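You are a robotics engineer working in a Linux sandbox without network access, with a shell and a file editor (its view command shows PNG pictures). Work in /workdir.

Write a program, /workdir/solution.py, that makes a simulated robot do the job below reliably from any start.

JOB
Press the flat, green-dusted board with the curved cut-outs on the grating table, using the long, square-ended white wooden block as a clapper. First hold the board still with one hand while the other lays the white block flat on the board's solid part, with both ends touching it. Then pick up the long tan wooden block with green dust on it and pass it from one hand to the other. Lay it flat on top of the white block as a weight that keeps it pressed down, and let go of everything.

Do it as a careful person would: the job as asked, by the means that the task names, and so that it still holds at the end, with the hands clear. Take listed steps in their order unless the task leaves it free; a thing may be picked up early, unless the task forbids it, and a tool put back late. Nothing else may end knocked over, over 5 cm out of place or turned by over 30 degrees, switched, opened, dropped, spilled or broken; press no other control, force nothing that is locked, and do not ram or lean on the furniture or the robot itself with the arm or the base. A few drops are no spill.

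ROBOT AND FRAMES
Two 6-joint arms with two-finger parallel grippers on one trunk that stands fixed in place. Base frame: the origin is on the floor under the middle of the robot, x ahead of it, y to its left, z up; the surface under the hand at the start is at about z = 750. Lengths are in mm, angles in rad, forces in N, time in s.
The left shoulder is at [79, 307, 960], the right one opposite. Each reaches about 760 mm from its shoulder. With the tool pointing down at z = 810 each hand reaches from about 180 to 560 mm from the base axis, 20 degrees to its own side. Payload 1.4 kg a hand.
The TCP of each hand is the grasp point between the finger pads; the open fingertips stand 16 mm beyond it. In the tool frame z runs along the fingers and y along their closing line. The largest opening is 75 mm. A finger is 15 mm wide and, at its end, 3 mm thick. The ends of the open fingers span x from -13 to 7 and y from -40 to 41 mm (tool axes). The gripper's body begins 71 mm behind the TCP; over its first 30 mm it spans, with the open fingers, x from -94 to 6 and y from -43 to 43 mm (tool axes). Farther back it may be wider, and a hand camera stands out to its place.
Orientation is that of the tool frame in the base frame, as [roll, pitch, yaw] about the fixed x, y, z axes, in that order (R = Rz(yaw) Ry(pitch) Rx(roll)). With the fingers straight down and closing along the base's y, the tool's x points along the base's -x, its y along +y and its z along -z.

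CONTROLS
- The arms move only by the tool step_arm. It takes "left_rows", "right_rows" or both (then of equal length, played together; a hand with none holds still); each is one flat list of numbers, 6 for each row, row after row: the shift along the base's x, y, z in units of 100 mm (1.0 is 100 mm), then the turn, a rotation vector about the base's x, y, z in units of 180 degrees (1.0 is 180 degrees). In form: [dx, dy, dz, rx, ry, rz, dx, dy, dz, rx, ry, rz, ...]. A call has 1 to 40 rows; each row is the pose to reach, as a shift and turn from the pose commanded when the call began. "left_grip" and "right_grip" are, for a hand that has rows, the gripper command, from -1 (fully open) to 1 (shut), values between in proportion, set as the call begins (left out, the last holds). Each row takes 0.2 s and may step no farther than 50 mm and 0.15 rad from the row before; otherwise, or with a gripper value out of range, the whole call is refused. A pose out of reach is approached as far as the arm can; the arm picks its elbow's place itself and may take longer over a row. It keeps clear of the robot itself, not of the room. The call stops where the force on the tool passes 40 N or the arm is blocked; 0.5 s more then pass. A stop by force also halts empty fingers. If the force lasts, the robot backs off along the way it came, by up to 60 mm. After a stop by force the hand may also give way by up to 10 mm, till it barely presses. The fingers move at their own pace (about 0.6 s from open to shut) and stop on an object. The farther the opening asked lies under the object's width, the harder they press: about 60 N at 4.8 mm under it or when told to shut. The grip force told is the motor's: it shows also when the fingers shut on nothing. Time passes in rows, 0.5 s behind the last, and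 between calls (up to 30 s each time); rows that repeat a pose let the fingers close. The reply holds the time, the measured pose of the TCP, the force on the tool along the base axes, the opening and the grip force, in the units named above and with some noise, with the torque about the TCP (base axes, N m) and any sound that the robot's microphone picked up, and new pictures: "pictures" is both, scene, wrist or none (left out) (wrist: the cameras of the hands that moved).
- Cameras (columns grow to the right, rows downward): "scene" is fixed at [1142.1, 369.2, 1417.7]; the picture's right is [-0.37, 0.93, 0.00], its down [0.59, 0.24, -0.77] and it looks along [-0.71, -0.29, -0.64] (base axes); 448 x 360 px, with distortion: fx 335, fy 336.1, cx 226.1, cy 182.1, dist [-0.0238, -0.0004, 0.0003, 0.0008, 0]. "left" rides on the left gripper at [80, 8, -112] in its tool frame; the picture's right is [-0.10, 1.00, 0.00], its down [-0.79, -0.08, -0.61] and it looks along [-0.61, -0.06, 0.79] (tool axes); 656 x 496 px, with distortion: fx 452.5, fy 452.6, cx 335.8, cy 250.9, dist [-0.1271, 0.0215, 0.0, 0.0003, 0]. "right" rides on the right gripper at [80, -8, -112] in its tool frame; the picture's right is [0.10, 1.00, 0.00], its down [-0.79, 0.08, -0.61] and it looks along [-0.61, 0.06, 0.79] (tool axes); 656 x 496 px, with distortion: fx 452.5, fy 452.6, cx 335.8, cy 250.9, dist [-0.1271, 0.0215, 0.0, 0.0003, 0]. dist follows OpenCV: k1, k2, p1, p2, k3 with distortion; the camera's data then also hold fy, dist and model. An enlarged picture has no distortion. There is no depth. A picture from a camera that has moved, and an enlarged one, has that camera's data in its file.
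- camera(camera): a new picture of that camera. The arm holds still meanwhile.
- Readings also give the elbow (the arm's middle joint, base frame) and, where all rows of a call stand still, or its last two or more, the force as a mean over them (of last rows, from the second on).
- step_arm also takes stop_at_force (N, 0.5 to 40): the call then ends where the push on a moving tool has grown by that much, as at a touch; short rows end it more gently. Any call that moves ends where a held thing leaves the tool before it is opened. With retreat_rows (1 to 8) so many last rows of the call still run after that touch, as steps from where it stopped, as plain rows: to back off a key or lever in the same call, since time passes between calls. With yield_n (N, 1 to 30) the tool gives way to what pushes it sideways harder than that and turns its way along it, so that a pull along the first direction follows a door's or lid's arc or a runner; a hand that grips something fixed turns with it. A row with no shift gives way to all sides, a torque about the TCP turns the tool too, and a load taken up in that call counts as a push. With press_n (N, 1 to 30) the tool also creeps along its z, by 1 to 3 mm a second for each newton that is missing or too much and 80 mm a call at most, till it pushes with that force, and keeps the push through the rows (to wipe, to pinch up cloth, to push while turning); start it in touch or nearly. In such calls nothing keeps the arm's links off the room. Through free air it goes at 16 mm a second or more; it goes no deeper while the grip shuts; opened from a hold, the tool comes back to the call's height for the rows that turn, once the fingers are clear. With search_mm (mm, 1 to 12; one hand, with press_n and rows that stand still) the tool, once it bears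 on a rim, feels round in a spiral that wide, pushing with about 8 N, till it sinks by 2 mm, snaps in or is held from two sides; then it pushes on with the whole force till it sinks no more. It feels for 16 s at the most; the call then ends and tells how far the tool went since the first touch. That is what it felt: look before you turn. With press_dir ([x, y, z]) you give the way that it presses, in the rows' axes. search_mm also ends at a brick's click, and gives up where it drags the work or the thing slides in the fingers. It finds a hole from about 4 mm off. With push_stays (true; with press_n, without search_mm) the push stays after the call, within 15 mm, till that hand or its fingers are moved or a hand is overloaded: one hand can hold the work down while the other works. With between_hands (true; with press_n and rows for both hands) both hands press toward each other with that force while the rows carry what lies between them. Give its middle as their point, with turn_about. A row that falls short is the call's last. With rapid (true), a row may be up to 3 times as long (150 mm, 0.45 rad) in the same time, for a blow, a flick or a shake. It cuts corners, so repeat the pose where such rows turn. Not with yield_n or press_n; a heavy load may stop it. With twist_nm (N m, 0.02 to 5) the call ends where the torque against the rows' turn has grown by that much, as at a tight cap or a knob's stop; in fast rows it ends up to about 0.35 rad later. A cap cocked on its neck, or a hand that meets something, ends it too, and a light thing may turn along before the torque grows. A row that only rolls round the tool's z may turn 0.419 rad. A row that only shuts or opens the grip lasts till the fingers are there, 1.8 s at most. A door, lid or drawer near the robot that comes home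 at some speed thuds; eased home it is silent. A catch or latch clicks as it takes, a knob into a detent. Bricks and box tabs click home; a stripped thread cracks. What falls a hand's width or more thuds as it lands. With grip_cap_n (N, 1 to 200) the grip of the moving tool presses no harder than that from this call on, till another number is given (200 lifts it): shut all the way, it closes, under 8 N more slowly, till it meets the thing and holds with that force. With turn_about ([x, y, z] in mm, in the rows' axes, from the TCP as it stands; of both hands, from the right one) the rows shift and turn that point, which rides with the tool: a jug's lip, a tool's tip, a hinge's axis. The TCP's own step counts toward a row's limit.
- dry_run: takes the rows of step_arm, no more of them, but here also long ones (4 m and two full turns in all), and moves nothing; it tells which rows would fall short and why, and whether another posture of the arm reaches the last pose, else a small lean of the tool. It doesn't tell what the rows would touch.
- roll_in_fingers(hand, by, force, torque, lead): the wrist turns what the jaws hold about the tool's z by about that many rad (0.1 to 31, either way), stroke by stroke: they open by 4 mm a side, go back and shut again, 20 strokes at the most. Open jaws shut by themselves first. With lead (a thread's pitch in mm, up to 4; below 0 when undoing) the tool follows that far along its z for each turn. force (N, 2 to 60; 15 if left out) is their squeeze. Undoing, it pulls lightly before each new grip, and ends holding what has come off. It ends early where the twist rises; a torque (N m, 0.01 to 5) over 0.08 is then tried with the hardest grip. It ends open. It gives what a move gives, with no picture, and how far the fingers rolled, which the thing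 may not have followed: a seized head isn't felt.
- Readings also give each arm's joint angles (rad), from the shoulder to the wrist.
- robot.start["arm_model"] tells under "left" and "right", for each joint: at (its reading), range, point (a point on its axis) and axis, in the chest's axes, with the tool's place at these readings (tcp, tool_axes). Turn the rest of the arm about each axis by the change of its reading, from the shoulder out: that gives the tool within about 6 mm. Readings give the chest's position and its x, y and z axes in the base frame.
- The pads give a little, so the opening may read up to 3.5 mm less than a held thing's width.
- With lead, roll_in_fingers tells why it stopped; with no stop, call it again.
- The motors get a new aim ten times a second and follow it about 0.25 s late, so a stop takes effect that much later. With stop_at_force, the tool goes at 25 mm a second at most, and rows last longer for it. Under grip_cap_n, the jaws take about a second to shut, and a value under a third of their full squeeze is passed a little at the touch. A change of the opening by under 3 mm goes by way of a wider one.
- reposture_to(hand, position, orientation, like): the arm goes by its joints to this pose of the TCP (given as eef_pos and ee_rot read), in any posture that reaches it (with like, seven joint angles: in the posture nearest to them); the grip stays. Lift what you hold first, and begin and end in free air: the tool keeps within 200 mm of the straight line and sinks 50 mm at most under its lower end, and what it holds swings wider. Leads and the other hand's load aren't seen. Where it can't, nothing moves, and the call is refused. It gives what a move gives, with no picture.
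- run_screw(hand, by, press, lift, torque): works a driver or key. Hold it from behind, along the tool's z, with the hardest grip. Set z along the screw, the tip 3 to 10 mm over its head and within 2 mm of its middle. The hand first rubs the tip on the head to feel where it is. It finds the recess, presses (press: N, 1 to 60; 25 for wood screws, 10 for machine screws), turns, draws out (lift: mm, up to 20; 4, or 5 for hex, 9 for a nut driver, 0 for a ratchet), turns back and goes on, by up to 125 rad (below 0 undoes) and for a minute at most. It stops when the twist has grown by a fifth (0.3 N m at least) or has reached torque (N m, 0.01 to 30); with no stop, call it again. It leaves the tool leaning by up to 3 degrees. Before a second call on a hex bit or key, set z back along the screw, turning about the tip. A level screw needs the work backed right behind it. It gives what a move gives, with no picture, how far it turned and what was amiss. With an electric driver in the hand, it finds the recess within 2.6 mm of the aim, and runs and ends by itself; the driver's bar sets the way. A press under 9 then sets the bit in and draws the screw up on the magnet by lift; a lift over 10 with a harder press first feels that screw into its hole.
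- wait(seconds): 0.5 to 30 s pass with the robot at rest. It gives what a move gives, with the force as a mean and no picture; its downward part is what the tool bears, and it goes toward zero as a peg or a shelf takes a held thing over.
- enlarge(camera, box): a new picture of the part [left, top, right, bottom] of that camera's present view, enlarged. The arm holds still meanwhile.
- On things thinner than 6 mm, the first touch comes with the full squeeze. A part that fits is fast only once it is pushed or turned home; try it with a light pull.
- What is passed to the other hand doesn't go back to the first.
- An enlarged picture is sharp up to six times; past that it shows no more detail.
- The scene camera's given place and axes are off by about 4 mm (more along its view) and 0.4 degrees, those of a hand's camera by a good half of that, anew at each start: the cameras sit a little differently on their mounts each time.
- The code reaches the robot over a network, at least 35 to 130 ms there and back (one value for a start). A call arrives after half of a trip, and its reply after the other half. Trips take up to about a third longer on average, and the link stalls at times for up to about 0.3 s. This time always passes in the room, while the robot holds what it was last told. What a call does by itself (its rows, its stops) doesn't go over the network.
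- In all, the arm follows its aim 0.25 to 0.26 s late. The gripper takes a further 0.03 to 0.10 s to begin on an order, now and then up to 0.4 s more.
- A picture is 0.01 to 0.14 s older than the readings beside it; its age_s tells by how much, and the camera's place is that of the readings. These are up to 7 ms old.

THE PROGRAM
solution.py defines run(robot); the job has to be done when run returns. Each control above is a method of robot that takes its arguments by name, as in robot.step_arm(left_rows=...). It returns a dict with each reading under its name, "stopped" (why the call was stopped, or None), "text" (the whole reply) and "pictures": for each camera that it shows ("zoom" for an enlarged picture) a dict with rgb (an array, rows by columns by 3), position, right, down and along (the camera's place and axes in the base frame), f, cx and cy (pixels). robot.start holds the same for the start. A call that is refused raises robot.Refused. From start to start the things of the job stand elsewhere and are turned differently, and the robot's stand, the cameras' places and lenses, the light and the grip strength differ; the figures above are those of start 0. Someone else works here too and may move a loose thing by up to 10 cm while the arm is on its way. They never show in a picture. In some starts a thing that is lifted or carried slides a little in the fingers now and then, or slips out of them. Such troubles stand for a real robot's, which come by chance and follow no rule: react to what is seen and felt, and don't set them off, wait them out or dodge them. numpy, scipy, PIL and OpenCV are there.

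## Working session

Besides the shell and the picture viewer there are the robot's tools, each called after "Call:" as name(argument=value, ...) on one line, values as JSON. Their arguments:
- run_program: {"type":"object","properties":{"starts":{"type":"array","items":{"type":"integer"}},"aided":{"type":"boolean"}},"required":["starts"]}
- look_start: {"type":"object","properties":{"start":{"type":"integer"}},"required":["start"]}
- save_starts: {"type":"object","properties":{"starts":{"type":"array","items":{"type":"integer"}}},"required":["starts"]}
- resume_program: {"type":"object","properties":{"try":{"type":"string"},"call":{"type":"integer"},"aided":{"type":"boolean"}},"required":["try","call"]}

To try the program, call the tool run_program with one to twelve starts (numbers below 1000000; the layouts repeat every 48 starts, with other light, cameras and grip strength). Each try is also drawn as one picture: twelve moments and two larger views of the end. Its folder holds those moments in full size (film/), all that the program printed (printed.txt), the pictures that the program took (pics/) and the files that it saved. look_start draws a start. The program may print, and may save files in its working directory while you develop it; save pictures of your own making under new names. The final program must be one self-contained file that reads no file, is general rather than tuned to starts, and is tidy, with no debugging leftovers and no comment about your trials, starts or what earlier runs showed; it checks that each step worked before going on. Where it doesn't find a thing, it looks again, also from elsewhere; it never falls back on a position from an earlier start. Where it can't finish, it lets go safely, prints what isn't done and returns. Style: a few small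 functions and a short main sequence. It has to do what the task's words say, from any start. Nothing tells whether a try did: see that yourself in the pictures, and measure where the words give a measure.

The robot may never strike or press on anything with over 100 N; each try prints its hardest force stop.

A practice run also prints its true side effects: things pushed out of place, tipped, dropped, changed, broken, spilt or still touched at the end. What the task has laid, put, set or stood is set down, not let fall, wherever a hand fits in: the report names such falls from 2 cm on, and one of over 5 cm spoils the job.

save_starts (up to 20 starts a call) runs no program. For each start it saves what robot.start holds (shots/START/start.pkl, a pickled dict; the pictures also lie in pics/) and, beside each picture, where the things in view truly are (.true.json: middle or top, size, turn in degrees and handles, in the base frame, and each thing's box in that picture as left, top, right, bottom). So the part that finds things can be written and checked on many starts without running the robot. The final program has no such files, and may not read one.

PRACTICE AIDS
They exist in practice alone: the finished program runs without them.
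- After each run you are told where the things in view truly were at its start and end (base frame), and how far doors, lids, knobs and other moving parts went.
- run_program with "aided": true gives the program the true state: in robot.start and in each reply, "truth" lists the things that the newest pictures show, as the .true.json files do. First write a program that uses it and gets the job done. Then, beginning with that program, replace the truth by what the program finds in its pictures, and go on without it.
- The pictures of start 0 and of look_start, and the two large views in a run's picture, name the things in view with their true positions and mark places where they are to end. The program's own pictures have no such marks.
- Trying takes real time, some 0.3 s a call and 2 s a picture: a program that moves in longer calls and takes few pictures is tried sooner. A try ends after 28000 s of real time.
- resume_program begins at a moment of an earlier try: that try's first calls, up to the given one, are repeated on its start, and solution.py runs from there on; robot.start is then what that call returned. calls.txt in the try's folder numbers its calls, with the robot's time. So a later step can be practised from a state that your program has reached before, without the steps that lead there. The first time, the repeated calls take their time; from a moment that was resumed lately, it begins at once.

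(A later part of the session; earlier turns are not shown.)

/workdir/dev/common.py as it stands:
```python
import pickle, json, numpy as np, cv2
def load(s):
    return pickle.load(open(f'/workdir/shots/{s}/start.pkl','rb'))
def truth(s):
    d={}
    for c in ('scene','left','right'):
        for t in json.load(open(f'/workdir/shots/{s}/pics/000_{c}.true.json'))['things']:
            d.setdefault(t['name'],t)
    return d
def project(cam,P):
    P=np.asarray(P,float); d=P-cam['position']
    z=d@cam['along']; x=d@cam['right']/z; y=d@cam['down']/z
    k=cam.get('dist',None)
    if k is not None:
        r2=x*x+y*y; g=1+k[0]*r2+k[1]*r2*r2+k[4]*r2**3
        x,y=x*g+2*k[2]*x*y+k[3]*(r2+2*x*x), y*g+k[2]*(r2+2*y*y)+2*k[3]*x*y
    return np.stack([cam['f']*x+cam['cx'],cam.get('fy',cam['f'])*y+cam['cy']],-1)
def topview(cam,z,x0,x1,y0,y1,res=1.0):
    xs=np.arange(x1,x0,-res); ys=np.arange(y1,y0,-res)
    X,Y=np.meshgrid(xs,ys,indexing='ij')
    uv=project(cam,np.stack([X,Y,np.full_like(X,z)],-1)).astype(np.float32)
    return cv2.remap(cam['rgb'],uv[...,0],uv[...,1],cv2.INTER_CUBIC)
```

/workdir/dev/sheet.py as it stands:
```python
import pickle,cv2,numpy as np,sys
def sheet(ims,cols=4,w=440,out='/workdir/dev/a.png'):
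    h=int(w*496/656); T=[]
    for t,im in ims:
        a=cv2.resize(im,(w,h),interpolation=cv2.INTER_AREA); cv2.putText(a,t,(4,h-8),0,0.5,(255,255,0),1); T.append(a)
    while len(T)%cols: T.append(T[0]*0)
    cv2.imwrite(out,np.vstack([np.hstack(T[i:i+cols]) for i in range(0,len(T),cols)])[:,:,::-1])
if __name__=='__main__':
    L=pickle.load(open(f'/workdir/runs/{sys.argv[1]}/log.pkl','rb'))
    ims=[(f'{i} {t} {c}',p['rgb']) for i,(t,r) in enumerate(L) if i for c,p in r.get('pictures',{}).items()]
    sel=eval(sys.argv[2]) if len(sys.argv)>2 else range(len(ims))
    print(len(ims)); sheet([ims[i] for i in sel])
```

View /workdir/dev/a.png

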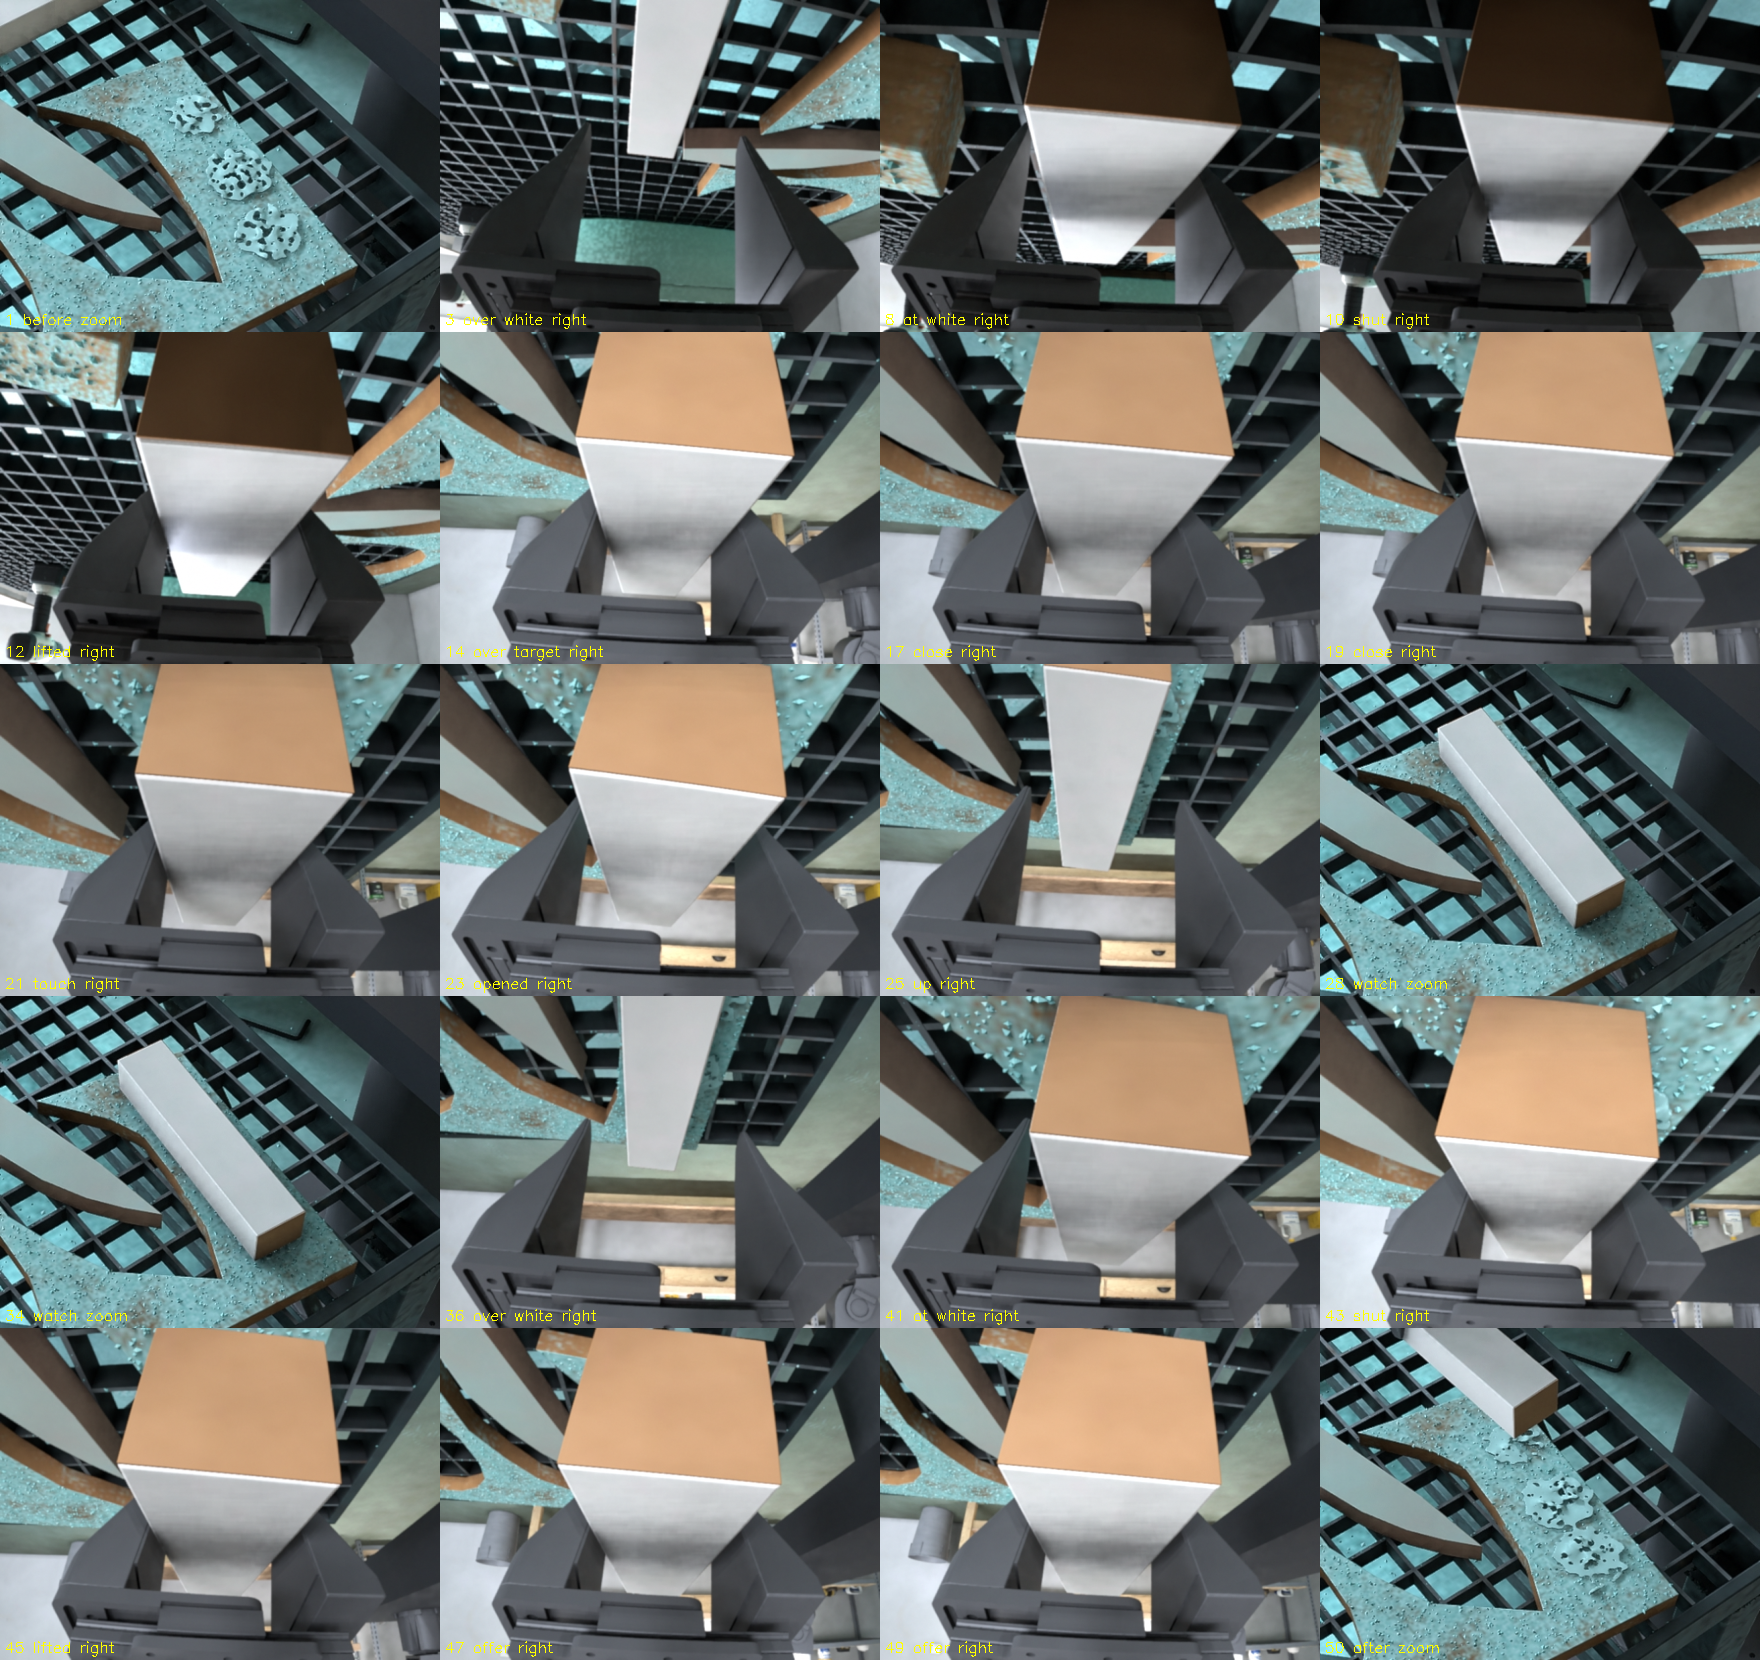

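```bash
cd /workdir/dev; python3 - <<'E'
import pickle
for r in ('007_start0','008_start3'):
    L=pickle.load(open(f'/workdir/runs/{r}/log.pkl','rb'))
    print(r,[(k,t) for k,(t,c) in enumerate([(t,c) for i,(t,r) in enumerate(L) if i for c in r.get('pictures',{})])])
E
python3 sheet.py 007_start0 "range(len(ims)-20,len(ims))"
```

```text
007_start0 [(0, 'over board'), (1, 'over white'), (2, 'at white'), (3, 'shut'), (4, 'lifted'), (5, 'over target'), (6, 'close'), (7, 'close'), (8, 'touch'), (9, 'opened'), (10, 'up'), (11, 'over dusty'), (12, 'at dusty'), (13, 'shut'), (14, 'lifted'), (15, 'offer'), (16, 'offer'), (17, 'meet'), (18, 'meet near'), (19, 'meet in'), (20, 'scene'), (21, 'taken'), (22, 'over target'), (23, 'close'), (24, 'close'), (25, 'touch'), (26, 'opened'), (27, 'up')]
008_start3 [(0, 'before'), (1, 'over white'), (2, 'at white'), (3, 'shut'), (4, 'lifted'), (5, 'over target'), (6, 'close'), (7, 'close'), (8, 'touch'), (9, 'opened'), (10, 'up'), (11, 'watch'), (12, 'watch'), (13, 'over white'), (14, 'at white'), (15, 'shut'), (16, 'lifted'), (17, 'offer'), (18, 'offer'), (19, 'after'), (20, 'meet'), (21, 'meet near'), (22, 'meet in'), (23, 'taken'), (24, 'over target'), (25, 'close'), (26, 'close'), (27, 'touch'), (28, 'opened'), (29, 'up'), (30, 'watch'), (31, 'watch')]
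28
```

View /workdir/dev/a.png

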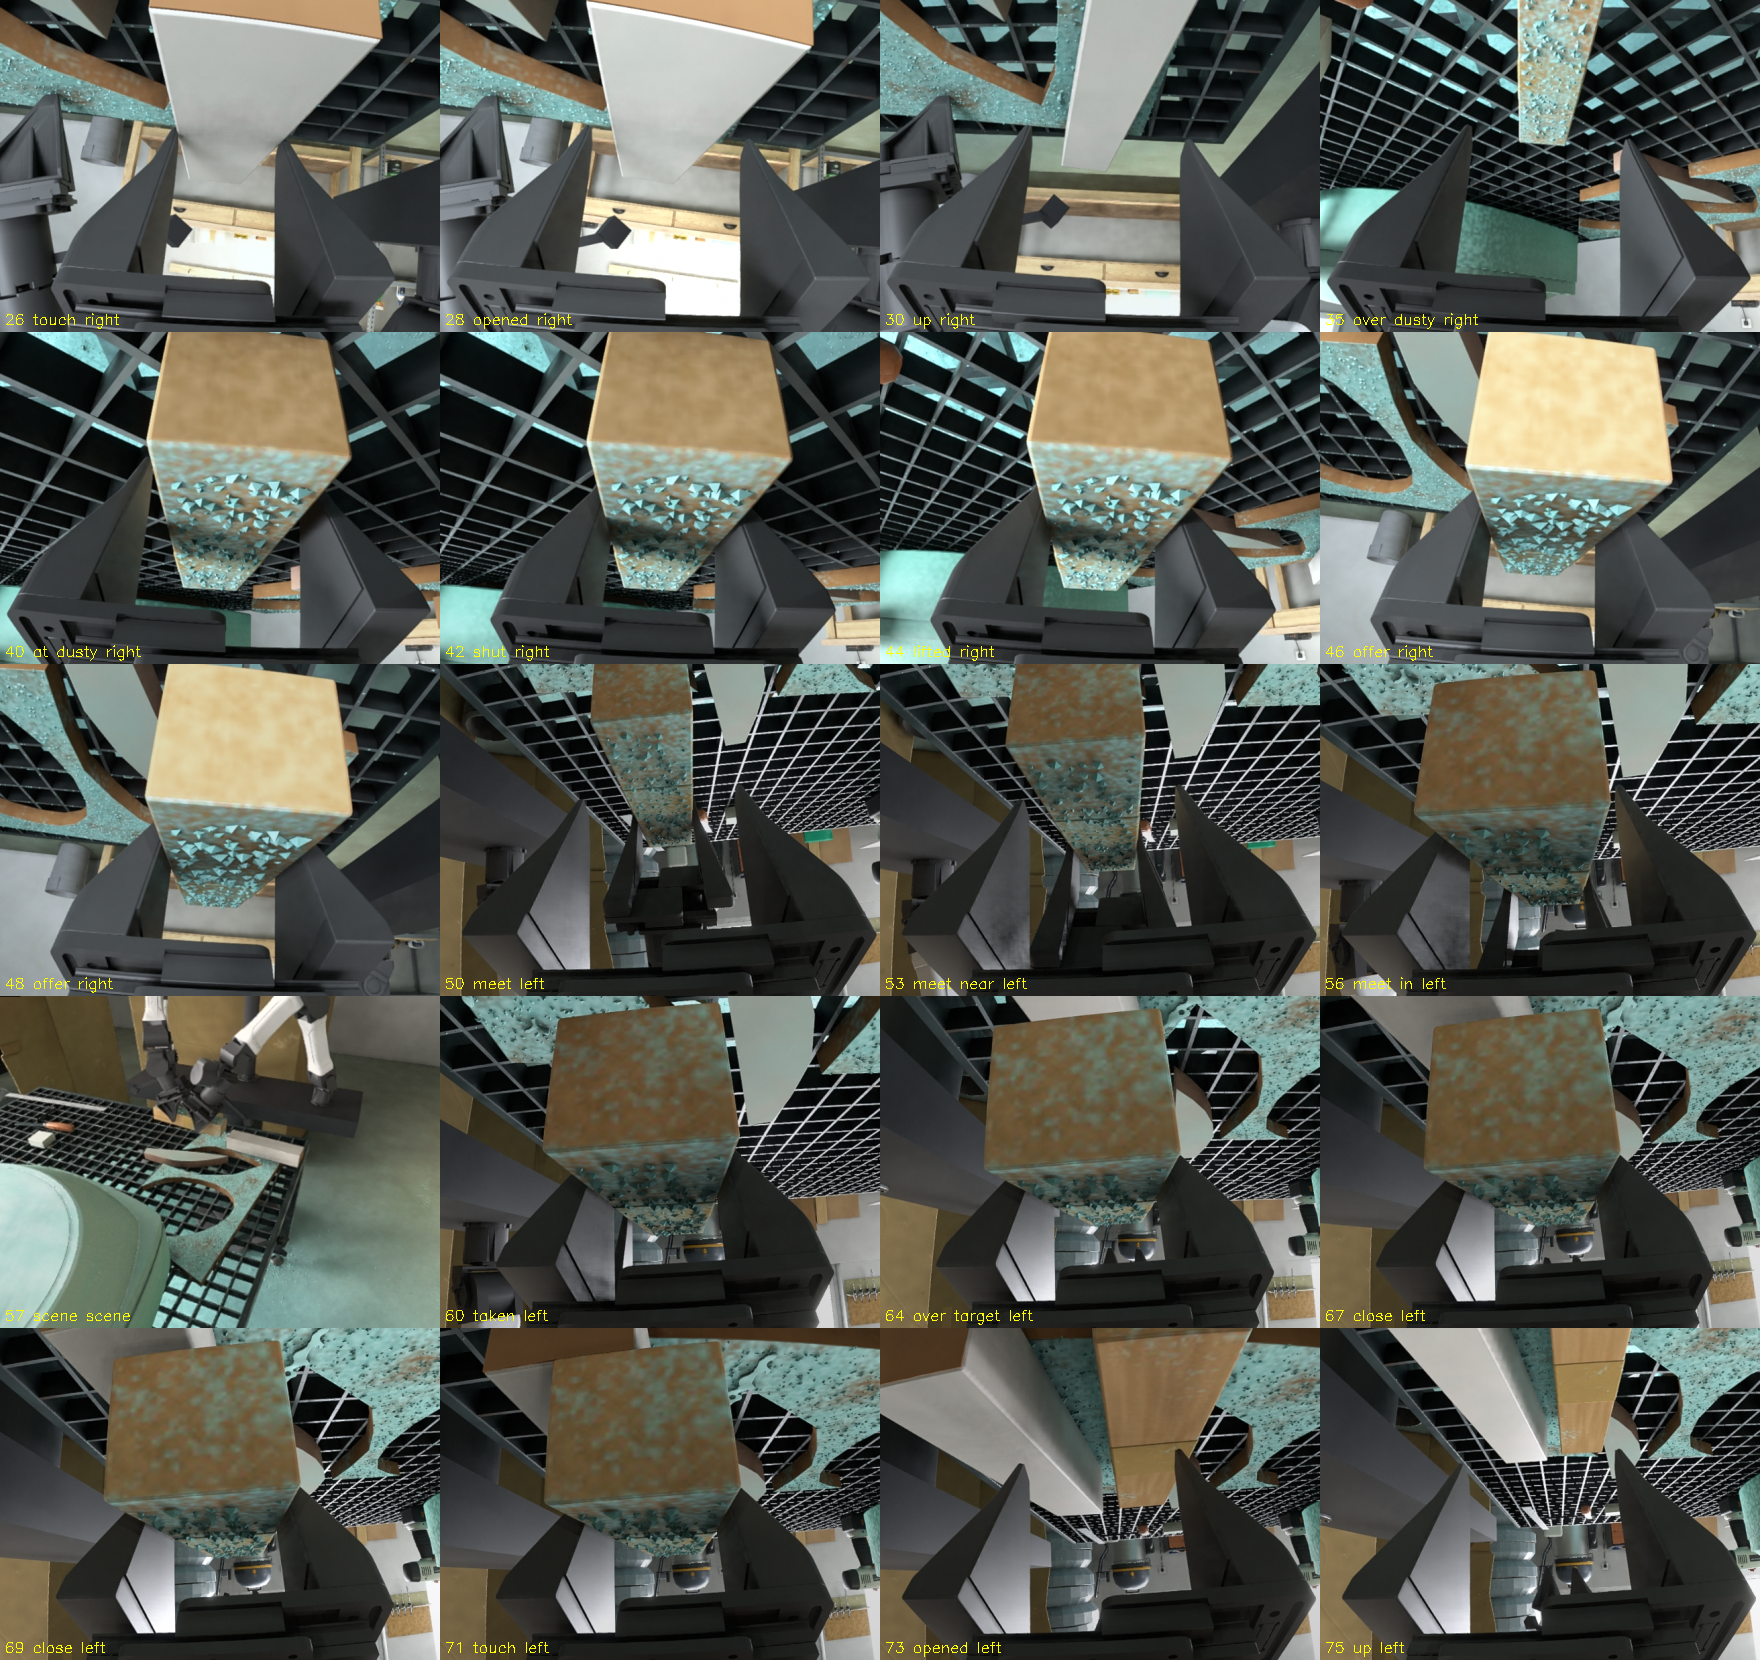

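```bash
cd /workdir; df -h . | tail -1; du -sh runs/*; ls runs/007_start0 runs/007_start0/pics | head -30; head -c 600 runs/007_start0/calls.txt; cat dev/truths.txt | head -5 | cut -c1-400; cd dev; python3 - <<'E'
from common import *
for s in range(48):
    t=truth(s); b=np.array(t['routed offcut']['centre'])
    sl=[v for k,v in t.items() if 'sliver' in k][0]
    w=t['white wooden block']; d=t['dusty wooden block']
    print(s,'board',b[:2],'sl',np.array(sl['centre'])-[b[0],b[1],0],sl['yaw'],sl['foot_top_z'],'W',w['centre'][:2],w['yaw']%180,'D',d['centre'][:2],d['yaw']%180)
print(t.keys()); print(sl)
E
```

```text
/dev/vda        252G  1.8G   80G   3% /
23M	runs/004_start0
11M	runs/005_start12
11M	runs/005_start2
11M	runs/005_start24
11M	runs/005_start26
11M	runs/005_start3
11M	runs/005_start44
46M	runs/006_start0
45M	runs/007_start0
47M	runs/008_start3
runs/007_start0:
calls.txt
film
film.png
log.pkl
pics
printed.txt
solution.py

runs/007_start0/pics:
000_left.json
000_left.png
000_right.json
000_right.png
000_scene.json
000_scene.png
002_left.json
002_left.png
009_right.json
009_right.png
015_right.json
015_right.png
017_right.json
017_right.png
020_right.json
020_right.png
022_right.json
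022_right.png
026_right.json
026_right.png
1 2.4 s step_arm
2 2.5 s camera
3 3.4 s step_arm
4 4.7 s step_arm
5 7.2 s step_arm
6 8.8 s step_arm
7 10.5 s step_arm
8 10.6 s camera
9 11.5 s step_arm
10 12.6 s step_arm
11 13.4 s step_arm
12 14.2 s step_arm
13 14.4 s camera
14 16.0 s step_arm
15 16.1 s camera
16 17.8 s step_arm
17 18.0 s camera
18 21.5 s step_arm
19 21.6 s camera
20 22.5 s step_arm
21 23.6 s step_arm
22 23.7 s camera
23 24.6 s step_arm
24 24.7 s camera
25 27.4 s step_arm
26 27.5 s camera
27 28.6 s step_arm
28 28.7 s camera
29 30.2 s step_arm
30 30.3 s camera
31 31.2 s step_arm
32 32.7 s step_arm
33 35.7 s step_arm
34 39.2 s 0 L [297.3, 405.5, 951.4] R [312.9, -238.5, 1005.7] cam [1142.1  369.2 1417.7] 335.0 (360, 448, 3) [0.1, 0.0, 959.8]
     routed offcut [534.0, 76.0, 761.0] [573.0, 344.0, 22.0] 180.0 0 [750.0, 772.0] []
     white wooden block [298.0, -207.0, 774.0] [235.0, 50.0, 48.0] 169.0 0 [750.0, 798.0] []
     dusty wooden block [363.0, -382.0, 772.0] [228.0, 50.0, 45.0] 37.0 0 [750.0, 795.0] []
     thin wooden sliver [426.0, -49.0, 764.0] [82.0, 259.0, 28.0] 180.0 0 [750.0, 778.0] []
0 board [534.  76.] sl [-108. -125.  764.] 180.0 [750.0, 778.0] W [298.0, -207.0] 169.0 D [363.0, -382.0] 37.0
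1 board [620.  57.] sl [-131.  -67.  764.] 180.0 [750.0, 778.0] W [298.0, -194.0] 167.0 D [376.0, -378.0] 97.0
2 board [622.  57.] sl [-131.  -67.  764.] 180.0 [750.0, 778.0] W [388.0, -170.0] 0.0 D [353.0, -391.0] 93.0
3 board [584.   4.] sl [-108.  -97.  764.] 180.0 [750.0, 778.0] W [360.0, -259.0] 0.0 D [269.0, -438.0] 75.0
4 board [584.  40.] sl [-108. -109.  764.] 180.0 [750.0, 778.0] W [385.0, -240.0] 179.0 D [448.0, -428.0] 161.0
5 board [613. 107.] sl [-115.  -47.  764.] 180.0 [750.0, 778.0] W [306.0, -133.0] 10.0 D [350.0, -299.0] 54.0
6 board [634.   8.] sl [-108.  -91.  764.] 180.0 [750.0, 778.0] W [343.0, -214.0] 179.0 D [369.0, -340.0] 154.0
7 board [622. 107.] sl [-131.  -67.  764.] 180.0 [750.0, 778.0] W [491.0, -173.0] 176.0 D [362.0, -278.0] 12.0
8 board [620.  57.] sl [-125.  -52.  764.] 180.0 [750.0, 778.0] W [372.0, -214.0] 3.0 D [531.0, -338.0] 1.0
9 board [568. 167.] sl [-132.  -77.  764.] 180.0 [750.0, 778.0] W [283.0, -178.0] 46.0 D [367.0, -330.0] 5.0
10 board [616.  52.] sl [-129.  -55.  764.] 180.0 [750.0, 778.0] W [346.0, -203.0] 12.0 D [317.0, -374.0] 155.0
11 board [627. 157.] sl [-131.  -64.  764.] 180.0 [750.0, 778.0] W [470.0, -66.0] 4.0 D [289.0, -269.0] 178.0
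12 board [626. 107.] sl [-131.  -67.  764.] 180.0 [750.0, 778.0] W [398.0, -135.0] 10.0 D [445.0, -301.0] 41.0
13 board [705. 107.] sl [-107.  -74.  767.] 102.0 [698.0, 837.0] W [367.0, -23.0] 89.0 D [571.0, -314.0] 85.0
14 board [551. 152.] sl [-85. -55. 764.] 180.0 [750.0, 778.0] W [288.0, -70.0] 0.0 D [394.0, -242.0] 31.0
15 board [669. 107.] sl [-125.  -52.  764.] 180.0 [750.0, 778.0] W [390.0, -120.0] 2.0 D [506.0, -346.0] 36.0
16 board [546. 108.] sl [-90. -53. 764.] 180.0 [750.0, 778.0] W [373.0, -110.0] 178.0 D [345.0, -197.0] 4.0
17 board [584.  82.] sl [-108.  -42.  764.] 180.0 [750.0, 778.0] W [325.0, -177.0] 171.0 D [317.0, -391.0] 37.0Traceback (most recent call last):
  File "<stdin>", line 4, in <module>
IndexError: list index out of range
```

```bash
cd /workdir/dev; python3 - <<'E'
from common import *
for s in range(18,48):
    t=truth(s); b=np.array(t['routed offcut']['centre'])
    sl=[v for k,v in t.items() if 'sliver' in k]
    w=t['white wooden block']; d=t['dusty wooden block']
    print(s,b[:2],'sl',(np.array(sl[0]['centre'])-[b[0],b[1],0],sl[0]['yaw'],sl[0]['foot_top_z']) if sl else None,'W',w['centre'][:2],w['yaw']%180,'D',d['centre'][:2],d['yaw']%180)
print(t.keys()); print(w)
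ims=[]
for s in (13,18,24,34,19,25,5,14):
    t=truth(s); b=np.array(t['routed offcut']['centre']); c=load(s)['pictures']['scene']
    im=topview(c,772,b[0]-330,b[0]+120,b[1]-230,b[1]+200).copy()
    P=lambda x,y:(int(200-y),int(120-x))
    cv2.circle(im,P(-205,-100),10,(255,0,0),2)
    a=np.radians(-6);u=np.array([np.cos(a),np.sin(a)]);v=np.array([-u[1],u[0]])
    cv2.polylines(im,[np.array([P(*(np.array([-68,123])+i*117*u+j*25*v)) for i,j in ((1,1),(1,-1),(-1,-1),(-1,1))])],True,(255,255,0),1)
    cv2.putText(im,str(s),(5,20),0,.7,(255,255,0),2); ims.append(im)
cv2.imwrite('a.png',np.vstack([np.hstack(ims[:4]),np.hstack(ims[4:])])[:,:,::-1])
E
```

```text
18 [737.  57.] sl None W [367.0, -185.0] 70.0 D [556.0, -345.0] 130.0
19 [672. 167.] sl (array([-132.,  -77.,  764.]), 180.0, [750.0, 778.0]) W [470.0, -67.0] 2.0 D [483.0, -281.0] 151.0
20 [584.  52.] sl (array([-108.,  -96.,  764.]), -180.0, [750.0, 778.0]) W [430.0, -211.0] 11.0 D [332.0, -449.0] 17.0
21 [670. 157.] sl (array([-125.,  -52.,  764.]), 180.0, [750.0, 778.0]) W [363.0, -103.0] 167.0 D [418.0, -304.0] 35.0
22 [534.  30.] sl (array([-108., -121.,  764.]), 180.0, [750.0, 778.0]) W [349.0, -236.0] 173.0 D [242.0, -423.0] 53.0
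23 [668.  57.] sl (array([-93., -75., 764.]), 173.0, [750.0, 778.0]) W [369.0, -182.0] 175.0 D [363.0, -414.0] 134.0
24 [732. 107.] sl None W [360.0, -71.0] 86.0 D [467.0, -291.0] 12.0
25 [719. 107.] sl (array([-93., -74., 764.]), 175.0, [750.0, 778.0]) W [448.0, -151.0] 12.0 D [379.0, -332.0] 101.0
26 [634. 120.] sl (array([-108.,  -42.,  764.]), 180.0, [750.0, 778.0]) W [397.0, -132.0] 14.0 D [469.0, -284.0] 33.0
27 [620. 102.] sl (array([-129.,  -55.,  764.]), 180.0, [750.0, 778.0]) W [374.0, -120.0] 0.0 D [325.0, -289.0] 161.0
28 [553. 157.] sl (array([-90., -52., 764.]), 180.0, [750.0, 778.0]) W [299.0, -70.0] 0.0 D [334.0, -223.0] 51.0
29 [634.  88.] sl (array([-108., -111.,  764.]), 180.0, [750.0, 778.0]) W [348.0, -131.0] 0.0 D [495.0, -318.0] 46.0
30 [551. 102.] sl (array([-85., -55., 764.]), 180.0, [750.0, 778.0]) W [342.0, -147.0] 9.0 D [348.0, -316.0] 66.0
31 [584.   7.] sl (array([-108.,  -94.,  764.]), 180.0, [750.0, 778.0]) W [265.0, -298.0] 107.0 D [428.0, -478.0] 8.0
32 [666.  57.] sl (array([-116.,  -37.,  764.]), 180.0, [750.0, 778.0]) W [383.0, -208.0] 3.0 D [472.0, -384.0] 139.0
33 [621. 107.] sl (array([-131.,  -67.,  764.]), 180.0, [750.0, 778.0]) W [455.0, -159.0] 7.0 D [438.0, -344.0] 125.0
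34 [630. 107.] sl (array([-12., -42., 786.]), 180.0, [772.0, 800.0]) W [244.0, -109.0] 102.0 D [423.0, -331.0] 19.0
35 [584.  28.] sl (array([-108., -121.,  764.]), 180.0, [750.0, 778.0]) W [353.0, -228.0] 16.0 D [422.0, -411.0] 48.0
36 [671. 107.] sl (array([-125.,  -52.,  764.]), 180.0, [750.0, 778.0]) W [310.0, -45.0] 83.0 D [383.0, -254.0] 22.0
37 [658. 107.] sl (array([-108.,  -42.,  764.]), 180.0, [750.0, 778.0]) W [413.0, -145.0] 15.0 D [436.0, -323.0] 54.0
38 [503. 103.] sl (array([-85., -56., 764.]), 180.0, [750.0, 778.0]) W [373.0, -144.0] 11.0 D [295.0, -349.0] 128.0
39 [550. 107.] sl (array([-90., -52., 764.]), 180.0, [750.0, 778.0]) W [296.0, -120.0] 0.0 D [334.0, -298.0] 9.0
40 [659.  57.] sl (array([-83., -73., 764.]), 169.0, [750.0, 778.0]) W [486.0, -214.0] 162.0 D [423.0, -439.0] 165.0
41 [634.   7.] sl (array([-108.,  -92.,  764.]), 180.0, [750.0, 778.0]) W [380.0, -220.0] 0.0 D [531.0, -325.0] 171.0
42 [584.  82.] sl (array([-108., -117.,  764.]), 180.0, [750.0, 778.0]) W [330.0, -145.0] 0.0 D [298.0, -309.0] 102.0
43 [570. 102.] sl (array([-129.,  -55.,  764.]), 180.0, [750.0, 778.0]) W [316.0, -129.0] 9.0 D [365.0, -324.0] 106.0
44 [608. 107.] sl (array([-81., -73., 764.]), 176.0, [750.0, 778.0]) W [358.0, -126.0] 175.0 D [456.0, -332.0] 47.0
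45 [534.  72.] sl (array([-108.,  -43.,  764.]), 180.0, [750.0, 778.0]) W [395.0, -231.0] 47.0 D [362.0, -404.0] 14.0
46 [634.  63.] sl (array([-108.,  -42.,  764.]), 180.0, [750.0, 778.0]) W [499.0, -190.0] 176.0 D [437.0, -373.0] 109.0
47 [634.  70.] sl (array([-108.,  -42.,  764.]), 180.0, [750.0, 778.0]) W [420.0, -167.0] 172.0 D [415.0, -352.0] 25.0
dict_keys(['routed offcut', 'white wooden block', 'dusty wooden block', 'thin wooden sliver', 'wood file'])
{'name': 'white wooden block', 'centre': [420.0, -167.0, 774.0], 'size': [235.0, 50.0, 48.0], 'yaw': 172.0, 'tilt': 0, 'foot_top_z': [750.0, 798.0], 'box': [123, 132, 190, 177]}
```

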